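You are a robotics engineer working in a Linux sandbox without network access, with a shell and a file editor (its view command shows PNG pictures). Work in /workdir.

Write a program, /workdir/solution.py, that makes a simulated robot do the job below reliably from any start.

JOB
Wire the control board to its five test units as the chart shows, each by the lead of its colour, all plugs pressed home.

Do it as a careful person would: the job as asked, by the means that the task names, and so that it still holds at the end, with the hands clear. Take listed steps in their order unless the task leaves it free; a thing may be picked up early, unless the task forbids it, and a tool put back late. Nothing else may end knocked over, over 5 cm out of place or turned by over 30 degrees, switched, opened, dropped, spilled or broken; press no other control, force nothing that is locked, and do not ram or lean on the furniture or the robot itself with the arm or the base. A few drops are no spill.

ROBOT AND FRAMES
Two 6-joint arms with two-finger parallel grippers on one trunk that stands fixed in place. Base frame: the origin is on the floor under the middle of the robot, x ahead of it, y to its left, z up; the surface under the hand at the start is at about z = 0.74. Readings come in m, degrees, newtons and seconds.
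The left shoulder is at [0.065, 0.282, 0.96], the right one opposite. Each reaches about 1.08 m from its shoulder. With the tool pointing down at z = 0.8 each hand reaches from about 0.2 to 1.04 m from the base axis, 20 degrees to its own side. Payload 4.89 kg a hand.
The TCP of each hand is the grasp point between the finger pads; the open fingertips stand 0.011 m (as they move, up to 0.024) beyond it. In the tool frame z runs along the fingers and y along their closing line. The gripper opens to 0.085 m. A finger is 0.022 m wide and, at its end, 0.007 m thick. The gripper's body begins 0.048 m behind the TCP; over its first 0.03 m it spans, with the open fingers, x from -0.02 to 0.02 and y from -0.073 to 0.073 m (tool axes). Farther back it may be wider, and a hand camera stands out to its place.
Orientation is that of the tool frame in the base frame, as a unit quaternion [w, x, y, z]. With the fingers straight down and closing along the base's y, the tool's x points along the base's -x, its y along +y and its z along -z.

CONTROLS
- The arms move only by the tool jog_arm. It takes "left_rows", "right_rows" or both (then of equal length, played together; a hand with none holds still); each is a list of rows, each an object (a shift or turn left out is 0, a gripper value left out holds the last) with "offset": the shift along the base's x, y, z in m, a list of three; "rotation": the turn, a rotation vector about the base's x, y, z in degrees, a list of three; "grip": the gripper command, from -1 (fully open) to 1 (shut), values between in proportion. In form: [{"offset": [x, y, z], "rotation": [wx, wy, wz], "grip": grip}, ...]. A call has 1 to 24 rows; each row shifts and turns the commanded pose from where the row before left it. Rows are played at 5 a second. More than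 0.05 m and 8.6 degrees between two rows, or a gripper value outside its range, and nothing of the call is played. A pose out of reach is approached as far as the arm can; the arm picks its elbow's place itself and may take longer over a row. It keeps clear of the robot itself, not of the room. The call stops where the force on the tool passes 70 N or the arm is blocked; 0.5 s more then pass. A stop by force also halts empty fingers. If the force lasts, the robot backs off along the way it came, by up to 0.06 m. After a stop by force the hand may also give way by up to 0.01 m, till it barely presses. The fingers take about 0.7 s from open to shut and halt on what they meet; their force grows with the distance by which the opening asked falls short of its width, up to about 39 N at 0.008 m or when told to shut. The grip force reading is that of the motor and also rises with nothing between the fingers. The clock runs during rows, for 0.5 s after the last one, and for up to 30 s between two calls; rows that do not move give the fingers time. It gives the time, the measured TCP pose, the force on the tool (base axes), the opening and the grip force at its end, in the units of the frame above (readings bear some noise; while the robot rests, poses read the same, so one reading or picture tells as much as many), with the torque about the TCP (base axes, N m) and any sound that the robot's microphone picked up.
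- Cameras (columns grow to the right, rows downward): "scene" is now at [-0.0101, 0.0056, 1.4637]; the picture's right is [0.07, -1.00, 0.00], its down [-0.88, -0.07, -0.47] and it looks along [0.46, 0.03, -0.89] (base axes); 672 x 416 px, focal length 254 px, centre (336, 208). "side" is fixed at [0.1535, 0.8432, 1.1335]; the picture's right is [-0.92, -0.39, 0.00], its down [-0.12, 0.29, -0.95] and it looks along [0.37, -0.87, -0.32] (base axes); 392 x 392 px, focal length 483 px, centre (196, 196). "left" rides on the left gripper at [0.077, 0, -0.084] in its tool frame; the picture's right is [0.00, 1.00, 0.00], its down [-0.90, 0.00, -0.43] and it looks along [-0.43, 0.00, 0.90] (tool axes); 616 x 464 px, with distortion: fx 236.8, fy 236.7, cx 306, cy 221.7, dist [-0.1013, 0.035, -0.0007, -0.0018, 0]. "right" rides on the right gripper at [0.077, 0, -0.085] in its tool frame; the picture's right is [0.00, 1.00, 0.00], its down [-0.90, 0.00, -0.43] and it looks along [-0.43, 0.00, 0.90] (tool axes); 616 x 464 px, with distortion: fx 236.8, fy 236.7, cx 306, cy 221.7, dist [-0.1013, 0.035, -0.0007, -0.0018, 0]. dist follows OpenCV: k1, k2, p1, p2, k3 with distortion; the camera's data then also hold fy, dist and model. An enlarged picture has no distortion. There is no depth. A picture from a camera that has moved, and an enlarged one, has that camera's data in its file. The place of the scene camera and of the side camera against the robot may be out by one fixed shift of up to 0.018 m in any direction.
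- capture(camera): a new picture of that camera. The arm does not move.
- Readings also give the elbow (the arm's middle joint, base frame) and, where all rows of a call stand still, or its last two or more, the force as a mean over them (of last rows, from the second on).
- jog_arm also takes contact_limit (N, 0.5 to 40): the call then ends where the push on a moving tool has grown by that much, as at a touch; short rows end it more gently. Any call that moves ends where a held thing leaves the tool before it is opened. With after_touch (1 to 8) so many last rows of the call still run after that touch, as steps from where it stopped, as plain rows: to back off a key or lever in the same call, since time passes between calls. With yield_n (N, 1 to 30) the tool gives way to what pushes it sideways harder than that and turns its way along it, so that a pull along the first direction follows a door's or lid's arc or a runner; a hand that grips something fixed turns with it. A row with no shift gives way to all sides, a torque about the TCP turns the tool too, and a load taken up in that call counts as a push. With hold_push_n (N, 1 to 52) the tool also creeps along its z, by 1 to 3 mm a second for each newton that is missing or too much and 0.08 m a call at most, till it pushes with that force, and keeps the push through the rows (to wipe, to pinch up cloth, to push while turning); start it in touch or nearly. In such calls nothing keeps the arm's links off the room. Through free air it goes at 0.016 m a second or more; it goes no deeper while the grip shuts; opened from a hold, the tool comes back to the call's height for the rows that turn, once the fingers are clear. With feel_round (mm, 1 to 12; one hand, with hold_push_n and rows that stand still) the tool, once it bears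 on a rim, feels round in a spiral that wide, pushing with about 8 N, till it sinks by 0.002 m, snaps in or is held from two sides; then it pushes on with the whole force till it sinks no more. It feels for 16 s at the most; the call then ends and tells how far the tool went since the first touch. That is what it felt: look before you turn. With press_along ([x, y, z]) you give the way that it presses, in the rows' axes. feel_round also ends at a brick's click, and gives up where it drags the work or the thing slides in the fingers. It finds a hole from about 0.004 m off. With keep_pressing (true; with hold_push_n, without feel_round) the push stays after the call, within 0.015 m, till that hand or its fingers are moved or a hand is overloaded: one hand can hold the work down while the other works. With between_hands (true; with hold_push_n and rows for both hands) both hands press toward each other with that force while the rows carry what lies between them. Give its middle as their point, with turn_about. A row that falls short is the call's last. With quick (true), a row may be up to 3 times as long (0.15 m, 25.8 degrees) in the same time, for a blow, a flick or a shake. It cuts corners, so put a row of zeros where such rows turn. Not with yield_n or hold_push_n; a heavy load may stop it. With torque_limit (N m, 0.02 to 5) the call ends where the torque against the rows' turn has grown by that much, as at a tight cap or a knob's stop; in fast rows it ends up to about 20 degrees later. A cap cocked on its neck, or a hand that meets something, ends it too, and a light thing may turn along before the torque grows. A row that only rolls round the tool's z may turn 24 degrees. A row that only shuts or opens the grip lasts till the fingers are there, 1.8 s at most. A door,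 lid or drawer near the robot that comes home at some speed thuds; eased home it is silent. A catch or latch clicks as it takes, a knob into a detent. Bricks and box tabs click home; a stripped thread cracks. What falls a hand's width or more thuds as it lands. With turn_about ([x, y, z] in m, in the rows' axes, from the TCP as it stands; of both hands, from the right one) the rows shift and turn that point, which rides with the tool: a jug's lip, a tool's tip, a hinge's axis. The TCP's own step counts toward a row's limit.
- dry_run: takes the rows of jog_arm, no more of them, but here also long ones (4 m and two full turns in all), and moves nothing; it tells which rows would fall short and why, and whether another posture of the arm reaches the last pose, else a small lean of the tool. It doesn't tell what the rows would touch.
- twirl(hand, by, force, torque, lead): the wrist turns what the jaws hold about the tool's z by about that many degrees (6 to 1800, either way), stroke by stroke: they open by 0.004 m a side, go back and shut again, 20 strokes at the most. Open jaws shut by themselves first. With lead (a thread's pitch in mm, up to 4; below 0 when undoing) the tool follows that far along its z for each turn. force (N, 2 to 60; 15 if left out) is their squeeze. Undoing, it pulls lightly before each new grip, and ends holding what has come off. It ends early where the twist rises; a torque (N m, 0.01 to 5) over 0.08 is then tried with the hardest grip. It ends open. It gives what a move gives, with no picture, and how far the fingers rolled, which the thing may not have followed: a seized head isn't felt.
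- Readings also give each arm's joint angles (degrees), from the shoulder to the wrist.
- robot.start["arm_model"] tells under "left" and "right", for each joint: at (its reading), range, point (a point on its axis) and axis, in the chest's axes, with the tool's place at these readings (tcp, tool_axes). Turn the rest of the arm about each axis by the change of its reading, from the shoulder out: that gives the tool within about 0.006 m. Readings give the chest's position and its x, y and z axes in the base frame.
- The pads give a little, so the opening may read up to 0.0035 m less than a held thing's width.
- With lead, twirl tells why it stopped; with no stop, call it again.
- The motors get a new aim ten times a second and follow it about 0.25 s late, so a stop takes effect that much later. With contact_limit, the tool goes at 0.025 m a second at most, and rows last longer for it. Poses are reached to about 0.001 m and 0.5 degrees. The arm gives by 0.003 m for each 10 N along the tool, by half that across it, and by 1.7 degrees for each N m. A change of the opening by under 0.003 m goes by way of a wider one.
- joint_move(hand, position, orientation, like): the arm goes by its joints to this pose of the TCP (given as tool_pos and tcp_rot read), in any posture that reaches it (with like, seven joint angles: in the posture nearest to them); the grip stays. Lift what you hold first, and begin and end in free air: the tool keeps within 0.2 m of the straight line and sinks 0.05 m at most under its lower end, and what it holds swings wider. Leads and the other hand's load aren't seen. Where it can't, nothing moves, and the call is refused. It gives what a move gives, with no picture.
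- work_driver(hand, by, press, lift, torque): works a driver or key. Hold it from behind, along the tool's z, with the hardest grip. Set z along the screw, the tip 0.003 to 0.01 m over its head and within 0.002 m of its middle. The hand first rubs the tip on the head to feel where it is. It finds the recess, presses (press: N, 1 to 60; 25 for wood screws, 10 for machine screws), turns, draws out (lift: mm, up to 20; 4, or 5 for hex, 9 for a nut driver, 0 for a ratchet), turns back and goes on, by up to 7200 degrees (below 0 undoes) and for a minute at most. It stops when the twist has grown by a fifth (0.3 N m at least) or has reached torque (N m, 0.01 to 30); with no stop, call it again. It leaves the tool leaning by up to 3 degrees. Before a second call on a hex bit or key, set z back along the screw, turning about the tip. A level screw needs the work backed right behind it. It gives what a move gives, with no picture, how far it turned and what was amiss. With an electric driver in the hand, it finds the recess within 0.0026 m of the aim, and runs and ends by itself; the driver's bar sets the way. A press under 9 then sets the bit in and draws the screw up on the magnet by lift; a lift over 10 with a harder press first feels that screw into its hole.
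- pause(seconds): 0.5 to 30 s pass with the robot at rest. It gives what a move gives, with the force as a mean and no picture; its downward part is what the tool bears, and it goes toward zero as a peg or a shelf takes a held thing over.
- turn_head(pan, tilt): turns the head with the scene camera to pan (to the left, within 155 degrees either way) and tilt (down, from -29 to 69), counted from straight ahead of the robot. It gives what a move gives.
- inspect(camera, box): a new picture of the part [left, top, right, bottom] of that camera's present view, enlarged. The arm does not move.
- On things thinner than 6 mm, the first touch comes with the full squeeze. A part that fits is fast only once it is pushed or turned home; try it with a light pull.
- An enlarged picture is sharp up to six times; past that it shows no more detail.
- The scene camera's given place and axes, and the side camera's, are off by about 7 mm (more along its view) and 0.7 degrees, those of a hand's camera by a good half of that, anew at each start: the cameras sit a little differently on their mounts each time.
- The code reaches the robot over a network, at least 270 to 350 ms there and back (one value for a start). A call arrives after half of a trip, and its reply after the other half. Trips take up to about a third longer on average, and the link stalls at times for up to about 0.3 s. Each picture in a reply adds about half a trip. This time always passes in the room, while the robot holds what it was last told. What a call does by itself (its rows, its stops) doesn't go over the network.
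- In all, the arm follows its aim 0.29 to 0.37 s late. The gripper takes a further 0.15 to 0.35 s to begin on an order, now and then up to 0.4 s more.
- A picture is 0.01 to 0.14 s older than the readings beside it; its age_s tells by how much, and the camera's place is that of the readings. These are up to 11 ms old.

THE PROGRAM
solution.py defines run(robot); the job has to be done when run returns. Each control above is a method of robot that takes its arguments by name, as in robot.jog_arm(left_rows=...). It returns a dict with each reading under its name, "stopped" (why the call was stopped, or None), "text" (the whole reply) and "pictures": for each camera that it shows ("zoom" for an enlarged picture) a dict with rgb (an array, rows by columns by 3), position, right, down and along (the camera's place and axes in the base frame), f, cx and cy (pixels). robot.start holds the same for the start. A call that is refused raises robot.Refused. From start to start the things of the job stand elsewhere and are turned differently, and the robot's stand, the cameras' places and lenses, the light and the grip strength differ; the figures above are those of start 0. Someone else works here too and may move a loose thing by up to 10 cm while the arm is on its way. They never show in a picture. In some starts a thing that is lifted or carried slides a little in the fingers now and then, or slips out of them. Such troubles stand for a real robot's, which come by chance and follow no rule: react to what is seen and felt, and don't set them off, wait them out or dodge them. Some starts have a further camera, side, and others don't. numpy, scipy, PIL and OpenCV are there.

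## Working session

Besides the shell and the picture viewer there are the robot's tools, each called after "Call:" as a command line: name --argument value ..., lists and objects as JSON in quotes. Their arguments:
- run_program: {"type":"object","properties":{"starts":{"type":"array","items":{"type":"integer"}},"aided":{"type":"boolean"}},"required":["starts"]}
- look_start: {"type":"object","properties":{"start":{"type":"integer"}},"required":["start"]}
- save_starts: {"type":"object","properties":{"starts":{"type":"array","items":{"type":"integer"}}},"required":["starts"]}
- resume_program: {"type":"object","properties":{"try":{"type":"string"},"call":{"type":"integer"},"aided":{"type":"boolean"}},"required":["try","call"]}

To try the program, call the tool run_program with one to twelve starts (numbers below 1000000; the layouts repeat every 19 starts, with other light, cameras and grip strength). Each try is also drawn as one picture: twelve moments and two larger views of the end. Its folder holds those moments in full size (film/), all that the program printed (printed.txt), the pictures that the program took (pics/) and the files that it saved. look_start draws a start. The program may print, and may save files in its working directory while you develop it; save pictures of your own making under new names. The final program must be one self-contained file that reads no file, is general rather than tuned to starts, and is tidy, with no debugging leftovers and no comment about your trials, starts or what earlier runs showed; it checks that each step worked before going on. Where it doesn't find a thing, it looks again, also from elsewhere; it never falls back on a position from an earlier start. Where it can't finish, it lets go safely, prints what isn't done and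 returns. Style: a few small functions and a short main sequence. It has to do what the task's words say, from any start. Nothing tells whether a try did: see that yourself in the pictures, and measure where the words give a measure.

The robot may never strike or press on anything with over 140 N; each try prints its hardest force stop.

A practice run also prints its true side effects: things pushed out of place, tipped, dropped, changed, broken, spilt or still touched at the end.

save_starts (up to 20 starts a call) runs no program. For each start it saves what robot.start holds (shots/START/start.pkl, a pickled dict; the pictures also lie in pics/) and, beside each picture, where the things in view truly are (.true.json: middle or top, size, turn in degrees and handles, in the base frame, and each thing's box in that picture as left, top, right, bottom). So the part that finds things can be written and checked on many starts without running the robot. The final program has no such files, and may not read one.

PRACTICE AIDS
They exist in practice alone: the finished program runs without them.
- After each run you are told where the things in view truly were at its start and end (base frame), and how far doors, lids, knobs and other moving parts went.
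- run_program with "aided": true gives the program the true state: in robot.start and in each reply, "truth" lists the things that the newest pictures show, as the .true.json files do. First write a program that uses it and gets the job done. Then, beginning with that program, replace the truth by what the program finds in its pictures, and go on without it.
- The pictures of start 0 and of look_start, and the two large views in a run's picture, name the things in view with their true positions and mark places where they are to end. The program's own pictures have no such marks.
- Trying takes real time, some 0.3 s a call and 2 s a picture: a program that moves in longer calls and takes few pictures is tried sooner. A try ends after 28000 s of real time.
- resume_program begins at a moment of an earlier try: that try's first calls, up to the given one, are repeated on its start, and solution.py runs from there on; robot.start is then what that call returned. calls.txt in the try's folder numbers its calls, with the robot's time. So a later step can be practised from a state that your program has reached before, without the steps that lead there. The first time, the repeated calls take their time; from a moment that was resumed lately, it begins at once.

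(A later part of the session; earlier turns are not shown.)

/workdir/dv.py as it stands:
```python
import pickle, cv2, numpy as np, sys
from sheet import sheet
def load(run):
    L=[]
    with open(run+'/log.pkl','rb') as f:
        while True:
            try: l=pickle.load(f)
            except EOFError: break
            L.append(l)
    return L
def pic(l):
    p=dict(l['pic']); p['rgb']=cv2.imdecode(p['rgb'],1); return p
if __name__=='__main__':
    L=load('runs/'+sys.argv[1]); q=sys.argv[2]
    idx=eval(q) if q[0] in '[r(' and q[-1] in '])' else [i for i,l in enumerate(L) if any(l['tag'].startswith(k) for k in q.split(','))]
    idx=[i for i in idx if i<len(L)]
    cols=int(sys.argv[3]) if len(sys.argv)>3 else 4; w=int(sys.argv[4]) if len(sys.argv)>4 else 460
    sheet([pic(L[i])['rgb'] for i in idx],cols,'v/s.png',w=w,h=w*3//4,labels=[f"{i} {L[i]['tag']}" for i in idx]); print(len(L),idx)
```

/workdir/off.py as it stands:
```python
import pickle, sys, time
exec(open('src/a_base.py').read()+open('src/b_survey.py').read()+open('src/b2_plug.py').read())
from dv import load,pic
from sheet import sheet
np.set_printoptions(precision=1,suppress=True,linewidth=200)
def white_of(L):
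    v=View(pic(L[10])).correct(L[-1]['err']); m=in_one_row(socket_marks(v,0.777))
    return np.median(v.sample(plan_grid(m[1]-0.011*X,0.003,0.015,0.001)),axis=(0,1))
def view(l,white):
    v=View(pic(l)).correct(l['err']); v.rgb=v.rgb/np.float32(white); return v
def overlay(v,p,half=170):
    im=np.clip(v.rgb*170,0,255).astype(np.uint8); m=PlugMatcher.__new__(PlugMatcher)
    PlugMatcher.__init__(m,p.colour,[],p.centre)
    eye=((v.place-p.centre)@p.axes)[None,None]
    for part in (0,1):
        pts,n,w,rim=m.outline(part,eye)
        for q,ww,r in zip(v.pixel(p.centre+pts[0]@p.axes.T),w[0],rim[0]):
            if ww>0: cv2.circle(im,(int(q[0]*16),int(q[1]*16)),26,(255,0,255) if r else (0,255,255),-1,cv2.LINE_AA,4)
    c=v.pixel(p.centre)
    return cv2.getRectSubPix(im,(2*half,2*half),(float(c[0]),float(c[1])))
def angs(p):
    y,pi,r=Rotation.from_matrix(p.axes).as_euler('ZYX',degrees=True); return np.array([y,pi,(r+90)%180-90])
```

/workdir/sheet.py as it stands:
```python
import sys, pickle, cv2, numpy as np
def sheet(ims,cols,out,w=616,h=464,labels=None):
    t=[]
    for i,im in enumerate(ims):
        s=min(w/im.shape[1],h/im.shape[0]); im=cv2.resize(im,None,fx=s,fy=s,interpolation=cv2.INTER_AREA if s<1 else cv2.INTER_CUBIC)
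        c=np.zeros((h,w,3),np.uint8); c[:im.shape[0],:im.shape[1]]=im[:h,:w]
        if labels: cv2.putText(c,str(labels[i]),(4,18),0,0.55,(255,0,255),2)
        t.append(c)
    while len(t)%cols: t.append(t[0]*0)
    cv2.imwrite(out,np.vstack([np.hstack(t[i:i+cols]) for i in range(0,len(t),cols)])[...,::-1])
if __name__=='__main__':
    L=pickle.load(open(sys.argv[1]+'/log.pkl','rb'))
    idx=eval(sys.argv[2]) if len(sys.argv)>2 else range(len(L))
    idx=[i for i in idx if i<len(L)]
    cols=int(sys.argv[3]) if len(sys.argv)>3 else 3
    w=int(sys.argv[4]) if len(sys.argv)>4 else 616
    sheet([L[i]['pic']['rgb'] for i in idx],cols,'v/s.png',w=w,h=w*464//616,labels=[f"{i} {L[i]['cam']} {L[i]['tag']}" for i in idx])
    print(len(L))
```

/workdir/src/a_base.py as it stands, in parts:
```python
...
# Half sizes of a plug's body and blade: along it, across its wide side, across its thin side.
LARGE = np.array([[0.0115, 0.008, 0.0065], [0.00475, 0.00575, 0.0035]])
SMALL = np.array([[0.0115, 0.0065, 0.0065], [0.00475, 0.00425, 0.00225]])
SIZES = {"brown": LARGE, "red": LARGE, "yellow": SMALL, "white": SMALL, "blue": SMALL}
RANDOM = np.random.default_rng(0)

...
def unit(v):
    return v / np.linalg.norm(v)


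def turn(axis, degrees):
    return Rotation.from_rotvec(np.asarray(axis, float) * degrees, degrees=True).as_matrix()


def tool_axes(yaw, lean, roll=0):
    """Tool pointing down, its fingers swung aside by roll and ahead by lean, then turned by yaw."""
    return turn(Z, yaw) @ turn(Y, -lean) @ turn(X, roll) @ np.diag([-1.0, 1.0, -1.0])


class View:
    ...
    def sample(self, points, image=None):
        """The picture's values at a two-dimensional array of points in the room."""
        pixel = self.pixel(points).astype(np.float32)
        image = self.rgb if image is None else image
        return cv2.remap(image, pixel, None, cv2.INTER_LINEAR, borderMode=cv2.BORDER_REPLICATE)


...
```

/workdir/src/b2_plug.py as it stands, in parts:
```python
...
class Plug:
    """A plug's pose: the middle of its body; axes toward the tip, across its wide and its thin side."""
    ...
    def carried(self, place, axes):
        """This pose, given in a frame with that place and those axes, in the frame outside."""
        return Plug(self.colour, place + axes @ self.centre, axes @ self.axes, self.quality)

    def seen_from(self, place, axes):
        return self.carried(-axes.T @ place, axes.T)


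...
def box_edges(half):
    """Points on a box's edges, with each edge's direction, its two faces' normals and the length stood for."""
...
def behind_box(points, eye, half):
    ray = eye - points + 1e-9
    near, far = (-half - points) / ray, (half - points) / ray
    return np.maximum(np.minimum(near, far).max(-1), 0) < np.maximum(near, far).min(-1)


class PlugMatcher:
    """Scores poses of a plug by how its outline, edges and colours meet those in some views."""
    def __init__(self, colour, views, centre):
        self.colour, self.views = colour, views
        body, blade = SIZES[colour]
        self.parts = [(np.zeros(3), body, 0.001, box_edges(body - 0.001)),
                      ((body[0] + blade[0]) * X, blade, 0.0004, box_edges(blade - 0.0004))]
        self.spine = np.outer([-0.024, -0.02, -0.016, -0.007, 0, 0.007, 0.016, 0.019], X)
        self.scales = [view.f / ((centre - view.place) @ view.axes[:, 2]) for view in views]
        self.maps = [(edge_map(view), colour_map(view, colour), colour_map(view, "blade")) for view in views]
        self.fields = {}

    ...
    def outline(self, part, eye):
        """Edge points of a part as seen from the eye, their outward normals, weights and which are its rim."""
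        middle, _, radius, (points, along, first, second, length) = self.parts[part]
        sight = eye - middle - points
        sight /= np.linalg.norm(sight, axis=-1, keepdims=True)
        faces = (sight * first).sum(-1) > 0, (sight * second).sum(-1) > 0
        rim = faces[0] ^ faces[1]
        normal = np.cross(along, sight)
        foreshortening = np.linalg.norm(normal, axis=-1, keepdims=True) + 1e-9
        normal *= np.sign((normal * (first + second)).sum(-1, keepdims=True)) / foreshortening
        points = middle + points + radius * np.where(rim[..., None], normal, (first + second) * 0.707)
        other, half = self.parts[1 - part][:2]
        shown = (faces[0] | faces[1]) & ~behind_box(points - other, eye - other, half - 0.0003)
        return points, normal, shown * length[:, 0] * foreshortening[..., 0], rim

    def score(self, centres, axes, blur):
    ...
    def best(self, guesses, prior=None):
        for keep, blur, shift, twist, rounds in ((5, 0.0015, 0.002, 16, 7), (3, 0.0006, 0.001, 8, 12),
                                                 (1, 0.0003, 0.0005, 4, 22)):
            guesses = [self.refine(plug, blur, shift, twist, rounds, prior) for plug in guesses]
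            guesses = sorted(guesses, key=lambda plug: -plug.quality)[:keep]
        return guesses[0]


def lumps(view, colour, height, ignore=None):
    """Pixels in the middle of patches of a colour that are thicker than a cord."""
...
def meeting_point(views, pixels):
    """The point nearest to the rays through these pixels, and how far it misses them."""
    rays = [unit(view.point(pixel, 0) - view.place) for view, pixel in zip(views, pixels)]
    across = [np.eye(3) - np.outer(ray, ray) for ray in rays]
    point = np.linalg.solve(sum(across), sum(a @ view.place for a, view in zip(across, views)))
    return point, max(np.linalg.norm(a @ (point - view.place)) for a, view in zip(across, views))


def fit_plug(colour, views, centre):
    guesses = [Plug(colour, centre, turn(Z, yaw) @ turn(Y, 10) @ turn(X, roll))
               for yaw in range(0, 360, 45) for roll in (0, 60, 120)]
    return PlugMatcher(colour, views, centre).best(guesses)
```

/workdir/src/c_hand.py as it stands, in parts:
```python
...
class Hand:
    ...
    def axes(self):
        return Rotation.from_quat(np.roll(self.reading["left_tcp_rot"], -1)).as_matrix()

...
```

View /workdir/v/s.png

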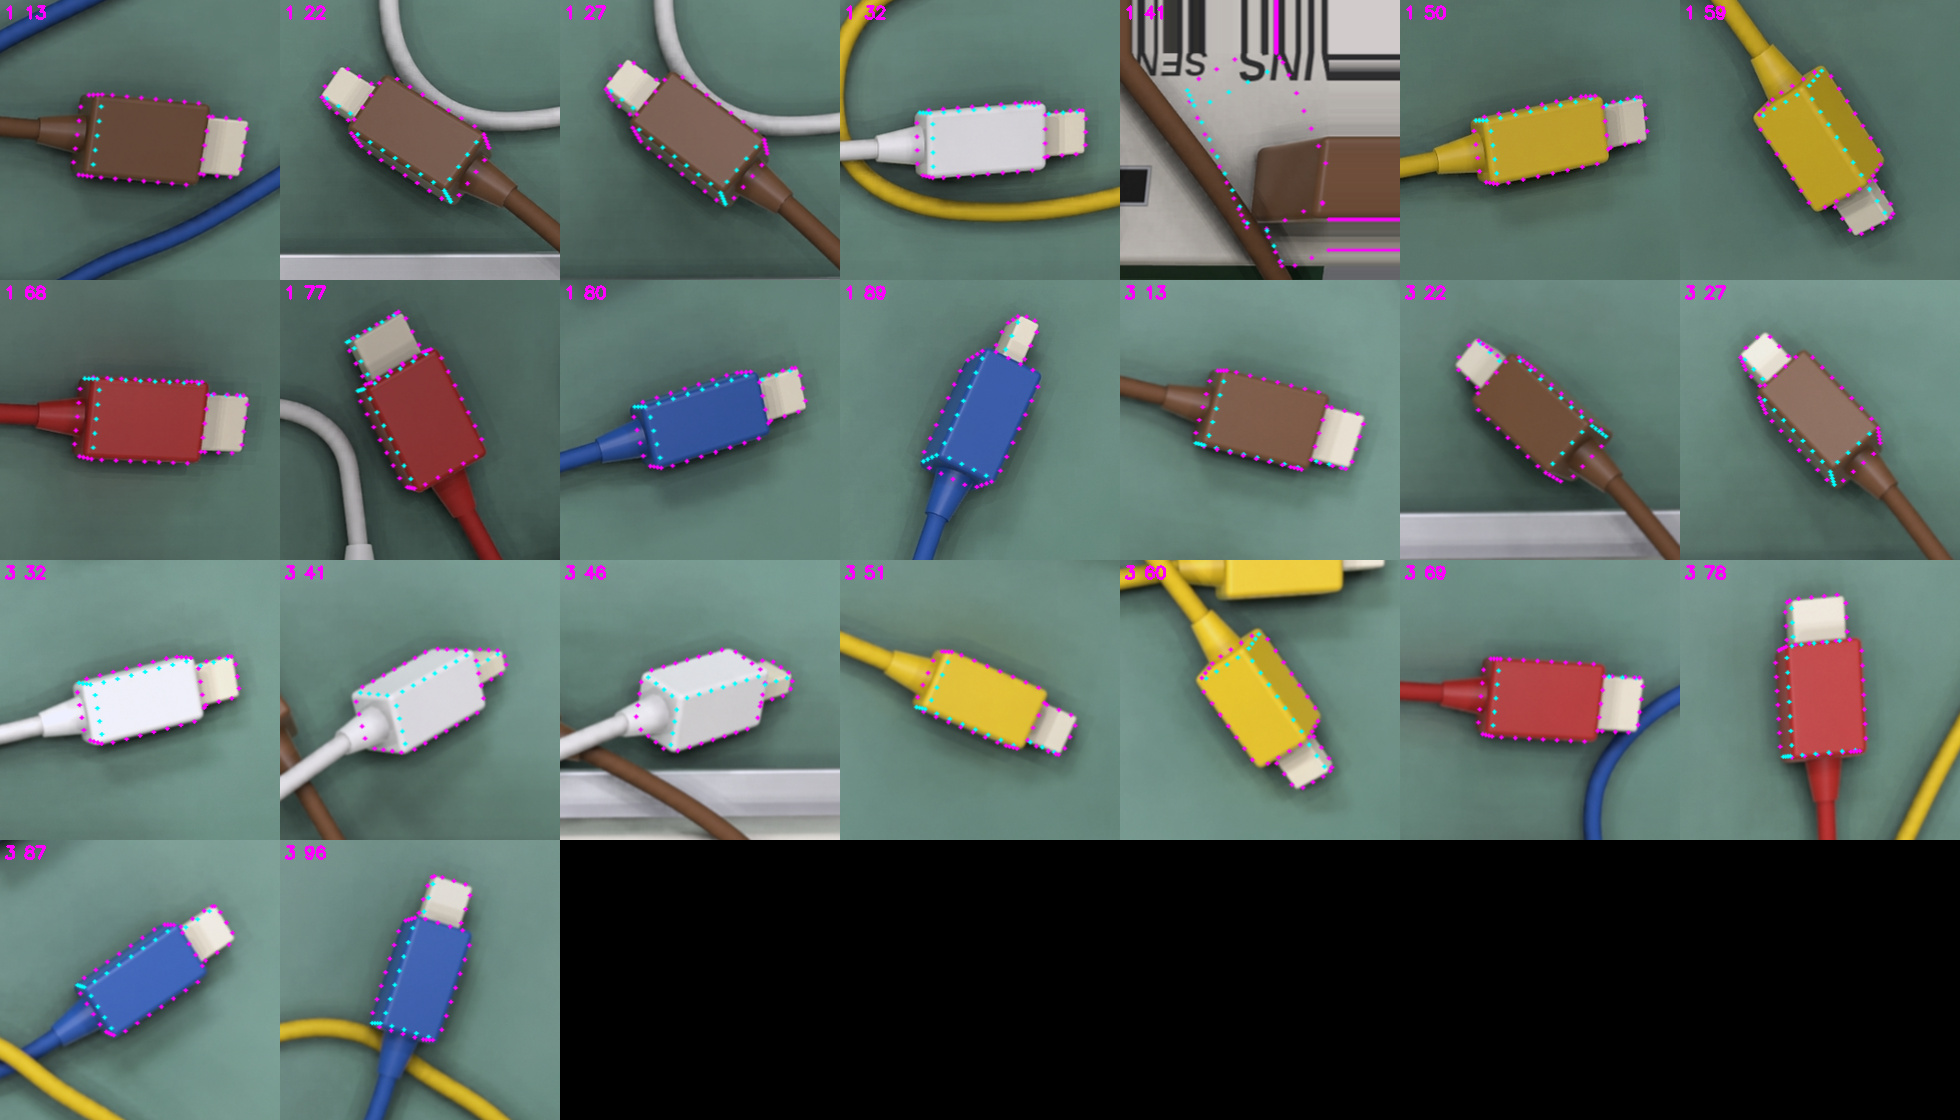

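```bash
cd /workdir && cat > t7.py <<'E'
from off import *
import off
D={'L':[],'S':[]}
for s in (1,2,4):
    L=load(f'runs/008_start{s}'); W=white_of(L)
    for i,l in enumerate(L):
        if l['tag'].startswith('close') and L[i-1]['tag'].startswith('over'):
            col=l['tag'].split()[1]
            if col=='white': continue
            V=[view(L[j],W) for j in (i,i+1)]
            mid=np.array([308,231.]); px=[min(lumps(v,col,0.75) or [mid*0],key=lambda q:np.linalg.norm(q-mid)) for v in V]
            c,miss=meeting_point(V,px); p=fit_plug(col,V,c)
            t=min([t for t in l['truth'] if t['name']==col+' plug'],key=lambda t:np.linalg.norm(t['centre']-p.centre))
            if p.quality>1: D['L' if col in('brown','red') else 'S'].append((PlugMatcher(col,V,c),p,t))
from scipy.optimize import minimize
for k,items in D.items():
    out=[]
    for m,p,t in items:
        body,blade=SIZES[p.colour]
        # joint pose + size search, length-normalised score
        def f(x):
            b=body+x[6:9]*1e-3; bl=blade+x[9:12]*1e-3
            def E(h,h0):
                e=box_edges(h0); e=e.copy(); e[0]*=h/h0; return e
            m.parts=[(np.zeros(3),b,0.001,E(b-0.001,body-0.001)),((b[0]+bl[0])*X,bl,0.0004,E(bl-0.0004,blade-0.0004))]
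            return -m.score((p.centre+x[:3]*1e-3)[None],(p.axes@Rotation.from_rotvec(x[3:6]*0.05).as_matrix())[None],0.0004)[0]+0.005*(x[6:]**2).sum()
        r=minimize(f,np.zeros(12),method='Powell',options=dict(maxfev=900,xtol=0.02,direc=np.eye(12)*0.3))
        q=Plug(p.colour,p.centre+r.x[:3]*1e-3,p.axes@Rotation.from_rotvec(r.x[3:6]*0.05).as_matrix())
        out.append(np.r_[(np.r_[body,blade]*1e3+r.x[6:])*2,angs(p)[1]-(90-t['tilt']),angs(q)[1]-(90-t['tilt']),(q.centre-t['centre'])@q.axes[:,0]*1e3,(q.centre-t['centre'])[2]*1e3,t['tilt']])
    out=np.array(out); print(k,len(out)); print(np.percentile(out,[25,50,75],axis=0).round(2))
E
time python3 t7.py
```

```text
L 14
[[23.4 15.6 11.3  9.  11.1  6.8 -0.  -0.1 -0.1 -0.3 65. ]
 [23.6 16.  12.4  9.1 11.3  7.2  1.3  0.8  0.2  0.5 88. ]
 [23.8 16.1 12.8  9.2 11.6  7.2  4.2  1.6  0.4  0.8 90. ]]
S 13
[[23.4 13.  11.6  8.9  8.4  2.4 -0.  -0.6 -0.2  0.  90. ]
 [23.7 13.1 12.8  9.1  8.6  4.2  1.6  0.  -0.2  0.4 90. ]
 [24.  13.1 13.   9.2  8.7  4.4  2.4  0.8  0.3  0.8 90. ]]
real	2m40.569s
user	2m26.188s
sys	0m5.125s
```

```bash
cd /workdir && python3 - <<'E'
s=open('/workdir/src/a_base.py').read()
s=s.replace('[[0.0115, 0.008, 0.0065], [0.00475, 0.00575, 0.0035]]','[[0.012, 0.008, 0.0065], [0.0045, 0.00575, 0.0036]]').replace('[[0.0115, 0.0065, 0.0065], [0.00475, 0.00425, 0.00225]]','[[0.012, 0.0065, 0.0065], [0.0045, 0.0043, 0.0022]]')
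open('/workdir/src/a_base.py','w').write(s)
s=open('/workdir/src/b2_plug.py').read()
s=s.replace("body, 0.001, box_edges(body - 0.001))","body, 0.0014, box_edges(body - 0.0014))")
s+='''def fit_held_plug(view, expected, place, axes, gap):
    """The pose of a plug between the pads, which may have slid or swivelled from the expected one."""
    closing = axes[:, 1]

    def prior(centres, frames):
        width = 2 * (np.abs(closing @ frames) @ (expected.body - 0.0014) + 0.0014)
        misfits = [(centres - place) @ closing / 0.004, np.maximum(np.abs(width - gap - 0.0002) - 0.0004, 0) / 0.008,
                   np.linalg.norm(centres - expected.centre, axis=1) / 0.04, frames[:, :, 0] @ closing / 0.5,
                   np.linalg.norm(frames[:, :, 0] - expected.axes[:, 0], axis=1) / 0.9]
        return np.minimum(np.square(misfits), 0.15).sum(0)

    guesses = [Plug(expected.colour, expected.centre + slide * expected.axes[:, 0], turn(closing, swivel) @ expected.axes)
               for slide in (-0.005, 0, 0.005, 0.01) for swivel in (-15, 0, 15)]
    return PlugMatcher(expected.colour, [view], expected.centre).best(guesses, prior)


'''
open('/workdir/src/b2_plug.py','w').write(s)
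E
cat > t8.py <<'E'
from off import *
ims=[];lab=[]
def tp(l):
    r=l['r']; return np.array(r['left_tool_pos']),Rotation.from_quat(np.roll(r['left_tcp_rot'],-1)).as_matrix(),r['left_finger_gap']
for s in eval(sys.argv[1]):
    L=load(f'runs/008_start{s}'); W=white_of(L)
    for i,l in enumerate(L):
        if l['tag'].startswith('held') and L[i+1]['tag'].startswith('front'):
            col=l['tag'].split()[1]; P,A,g=tp(l)
            if abs(g-2*SIZES[col][0][1])>0.0012: continue
            e=Plug(col,np.array([0.0155,0,-0.019]),np.eye(3)).carried(np.zeros(3),turn(Z,180)).seen_from(np.zeros(3),tool_axes(0,-45))
            for j in (i,i+1):
                v=view(L[j],W); P,A,g=tp(L[j]); t0=time.time()
                p=fit_held_plug(v,e.carried(P,A),P,A,g)
                T=[t for t in L[j]['truth'] if t['name']==col+' plug']
                if not T: continue
                t=min(T,key=lambda t:np.linalg.norm(t['centre']-p.centre)); q=p.seen_from(P,A)
                tilt=np.degrees(np.arccos(-p.axes[2,0]))
                print(s,j,col,'err(plug)',(p.centre-t['centre'])@p.axes*1e3,'slide',(q.centre-e.centre)@e.axes*1e3,'tilt %.1f'%tilt,t['tilt'],'rel',angs(Plug(col,X,e.axes.T@q.axes)),'q %.2f'%p.quality,'%.1fs'%(time.time()-t0))
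                ims.append(overlay(v,p,200)); lab.append(f'{s} {j}')
sheet(ims,8,'v/s.png',w=240,h=240,labels=lab)
E
python3 t8.py 1,2,3
```

```text
1 16 brown err(plug) [ 0.7 -0.1 -4.4] slide [-0.1 -0.1 -4.1] tilt 90.9 88 rel [ 1.5 -0.9  2.6] q 1.53 1.5s
1 17 brown err(plug) [ 1.  -0.5 -3.9] slide [-0.2 -0.  -3.6] tilt 3.0 1 rel [ 0.2 -2.3  2.5] q 1.16 1.3s
1 35 white err(plug) [-6.9 -2.8 -3. ] slide [ 6.5 -0.2 -1.7] tilt 97.2 87 rel [ 4.8 -7.4 -3.9] q 0.13 1.0s
1 36 white err(plug) [-23.1  -3.2  -3. ] slide [-7.6  0.  -5.7] tilt 10.8 13 rel [  1.4 -10.6   1.7] q 0.55 1.0s
1 44 white err(plug) [ 1.5 -0.3 -3.3] slide [ 4.3  0.1 -2.9] tilt 79.1 72 rel [ 0.7 11.1 -3.3] q 0.50 1.0s
1 45 white err(plug) [-8.3 -0.8  0.7] slide [-4.4 -0.4  0. ] tilt 12.0 13 rel [ 1.5 -7.  -3.4] q 0.00 1.0s
1 53 yellow err(plug) [ 0.6 -0.3 -2.9] slide [ 0.6  0.3 -3.7] tilt 91.1 89 rel [-0.5 -1.1  3. ] q 1.36 1.1s
1 54 yellow err(plug) [ 0.5  0.3 -1.6] slide [ 1.3  0.4 -1.3] tilt 14.7 0 rel [ -1.7 -14.8   2.7] q 0.74 1.4s
1 71 red err(plug) [ 0.1 -0.1 -4.2] slide [ 0.3 -0.1 -4.6] tilt 91.7 90 rel [-0.  -1.6  2.4] q 1.57 1.2s
1 72 red err(plug) [ 0.6 -0.  -3.7] slide [ 0.5 -0.1 -3.7] tilt 1.9 1 rel [-0.5 -1.9  2.4] q 1.23 1.4s
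1 83 blue err(plug) [ 0.6 -0.7 -3.9] slide [ 0.1 -0.7 -4.4] tilt 92.1 90 rel [ 0.2 -2.  -3.3] q 1.40 1.3s
1 84 blue err(plug) [ 0.3  0.  -2.6] slide [ 0.  -0.1 -3.3] tilt 4.1 2 rel [-0.9 -2.8  2. ] q 1.10 1.2s
2 16 brown err(plug) [ 1.   0.  -4.6] slide [-0.7 -0.1 -3.8] tilt 92.0 90 rel [ 0.2 -2.2 -1.7] q 1.61 1.2s
2 17 brown err(plug) [-0.1 -0.  -4.9] slide [-0.7 -0.4 -3.9] tilt 3.4 1 rel [ 0.1 -3.4 -1.9] q 1.27 1.5s
2 34 white err(plug) [ 0.3  0.  -2.3] slide [-1.3  0.  -6.3] tilt 93.6 91 rel [-0.9 -3.6 -0.9] q 1.08 1.1s
2 35 white err(plug) [ 0.1  0.3 -1.2] slide [-1.3 -0.3 -4.8] tilt 17.7 7 rel [ -1.5 -12.   -1. ] q 0.47 1.2s
2 53 yellow err(plug) [-0.1  0.4 -3.3] slide [-0.7  0.1 -9.8] tilt 92.2 90 rel [ 1.1 -2.2 -3.2] q 1.39 1.6s
2 54 yellow err(plug) [-0.3  0.  -0.9] slide [-1.2 -0.1 -7.5] tilt 3.6 1 rel [-0.4 -3.3 -0.9] q 0.89 1.5s
2 72 red err(plug) [ 0.4 -0.1 -4.4] slide [ 0.6 -0.2 -4.2] tilt 92.3 90 rel [ 0.5 -2.3 -1.9] q 1.65 1.3s
2 73 red err(plug) [ 0.1  0.2 -3.9] slide [ 0.4 -0.4 -4.4] tilt 2.6 1 rel [ 0.1 -2.5 -1.9] q 1.18 1.2s
2 90 blue err(plug) [ 1.5 -0.4 -4.5] slide [ 4.6  0.4 -1.7] tilt 85.9 83 rel [1.7 4.2 3. ] q 1.39 1.3s
2 91 blue err(plug) [ 1.3 -0.6 -5.8] slide [ 4.5 -0.3 -2.8] tilt 3.6 7 rel [ 1.5  3.1 -1.5] q 0.83 1.2s
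3 16 brown err(plug) [ 0.6  0.  -1.8] slide [-0.2  0.2 -7. ] tilt 104.5 101 rel [  0.7 -14.5  -1.5] q 1.68 2.6s
3 17 brown err(plug) [-0.3 -0.7 -3. ] slide [-0.2 -0.2 -7.6] tilt 14.2 12 rel [  0.4 -14.4  -1.5] q 1.43 1.3s
3 35 white err(plug) [ 0.6  1.  -3.1] slide [ 1.1  0.3 -8.7] tilt 93.7 90 rel [-1.5 -4.  -0.4] q 1.11 1.3s
3 36 white err(plug) [-9.5  0.6  3.6] slide [-8.3  0.  -2. ] tilt 2.8 3 rel [ 0.5 -2.2  3.5] q 0.65 1.1s
3 54 yellow err(plug) [ 1.1  0.6 -3.8] slide [ 1.4  0.4 -3.5] tilt 93.1 90 rel [ 0.4 -3.1 -1.1] q 1.34 2.3s
3 55 yellow err(plug) [ 1.1 -0.  -2.1] slide [ 1.5  0.1 -2. ] tilt 1.3 0 rel [ 0.  -1.3 -0.9] q 0.94 1.1s
3 72 red err(plug) [ 0.9  0.1 -4.5] slide [ 1.1  0.1 -4.5] tilt 93.4 89 rel [ 1.3 -3.7 -3. ] q 1.63 1.1s
3 73 red err(plug) [ 1.   0.2 -4.2] slide [ 0.6  0.3 -4.9] tilt 3.0 1 rel [ 0.4 -2.5 -1.5] q 1.13 1.1s
3 81 red err(plug) [ 0.9  0.1 -2.2] slide [ 3.3 -0.  -0.3] tilt 82.0 79 rel [-0.1  8.1 -1.5] q 1.35 1.1s
3 82 red err(plug) [ 1.7  0.2 -5.3] slide [ 4.2 -0.  -3.3] tilt 2.7 7 rel [-0.5  6.  -1.4] q 1.05 1.4s
3 90 blue err(plug) [ 1.3 -0.6 -5. ] slide [ 1.5  0.1 -5.5] tilt 93.6 90 rel [ 1.1 -3.7 -0.9] q 1.38 1.2s
3 91 blue err(plug) [ 0.5 -0.3 -2.9] slide [ 0.7  0.2 -3.7] tilt 2.7 0 rel [ 0.4 -2.8 -0.9] q 0.77 1.5s
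3 99 blue err(plug) [ 1.3 -0.1 -6.3] slide [ 1.   0.2 -5.7] tilt 92.8 88 rel [-0.2 -2.7 -0.9] q 1.28 1.1s
3 100 blue err(plug) [ 1.1  0.1 -5.2] slide [ 0.4 -0.  -5. ] tilt 1.5 1 rel [-0.3 -0.5 -0.8] q 1.05 1.4s
```

View /workdir/v/s.png

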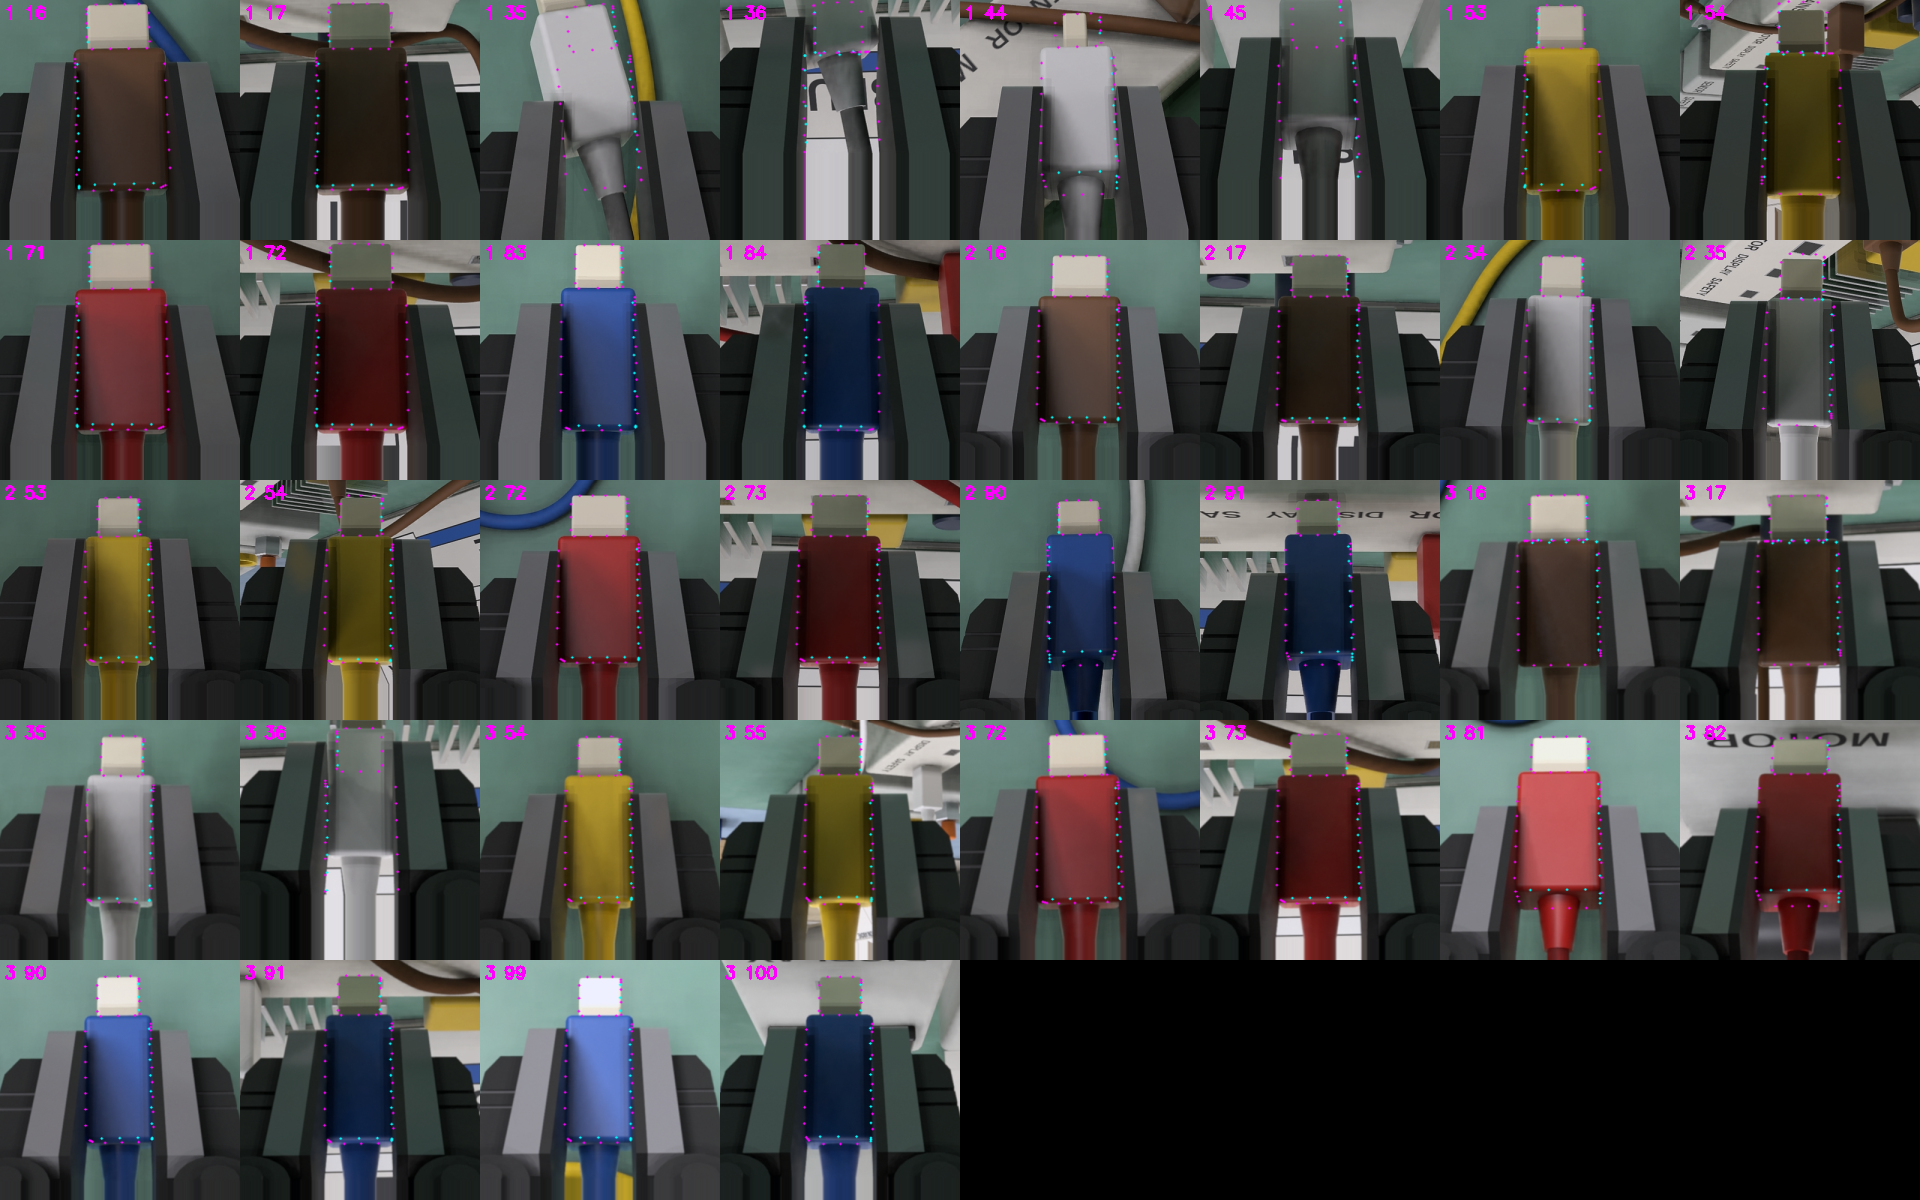

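```bash
cd /workdir && python3 - <<'E'
s=open('/workdir/src/b2_plug.py').read()
s=s.replace('''        faces = (sight * first).sum(-1) > 0, (sight * second).sum(-1) > 0
        rim = faces[0] ^ faces[1]
''','''        away, toward = np.sort([(sight * first).sum(-1), (sight * second).sum(-1)], 0)
        rim = away < 0
''').replace('''        shown = (faces[0] | faces[1]) & ~behind_box(points - other, eye - other, half - 0.0003)
''','''        shown = np.where(rim, toward > 0, np.clip(away / 0.2 - 0.5, 0, 1))
        shown *= ~behind_box(points - other, eye - other, half - 0.0003)
''').replace("body, 0.0014, box_edges(body - 0.0014))","body, ROUND, box_edges(body - ROUND))").replace("(expected.body - 0.0014) + 0.0014","(expected.body - ROUND) + ROUND")
open('/workdir/src/b2_plug.py','w').write(s)
s=open('/workdir/src/a_base.py').read()
s=s.replace("RANDOM =","ROUND = 0.0014            # radius of the body's edges\nRANDOM =")
open('/workdir/src/a_base.py','w').write(s)
E
cat > t9.py <<'E'
from off import *
def tp(l):
    r=l['r']; return np.array(r['left_tool_pos']),Rotation.from_quat(np.roll(r['left_tcp_rot'],-1)).as_matrix(),r['left_finger_gap']
ims=[];lab=[]
for s,j in ((1,71),(1,83),(2,72),(3,90),(1,53),(2,16)):
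    L=load(f'runs/008_start{s}'); W=white_of(L); l=L[j]; col=l['tag'].split()[1]; v=view(l,W); P,A,g=tp(l)
    t=min([t for t in l['truth'] if t['name']==col+' plug'],key=lambda t:np.linalg.norm(t['centre']-P))
    a=unit(A[:,2]*[1,1,0]); w=np.cross(Z,a); c=np.array(t['centre']); c[2]=P[2]-0.019
    gy,gx=np.mgrid[-260:260,-120:120]*1e-4
    im=v.sample(c+0.0055*Z-gy[...,None]*a+gx[...,None]*-w)
    im=np.clip(im*200,0,255).astype(np.uint8)
    for k in (-120,120): im[260+k,::6]=(255,0,255)
    h=int(SIZES[col][0][1]*1e4)
    for k in (-h,h): im[::6,120+k]=(255,0,255)
    ims.append(im); lab.append(f'{s} {j} {t["centre"][2]} {c[2]:.4f}')
sheet(ims,6,'v/s.png',w=320,h=693,labels=lab)
E
python3 t9.py
```

```text
(no output)
```

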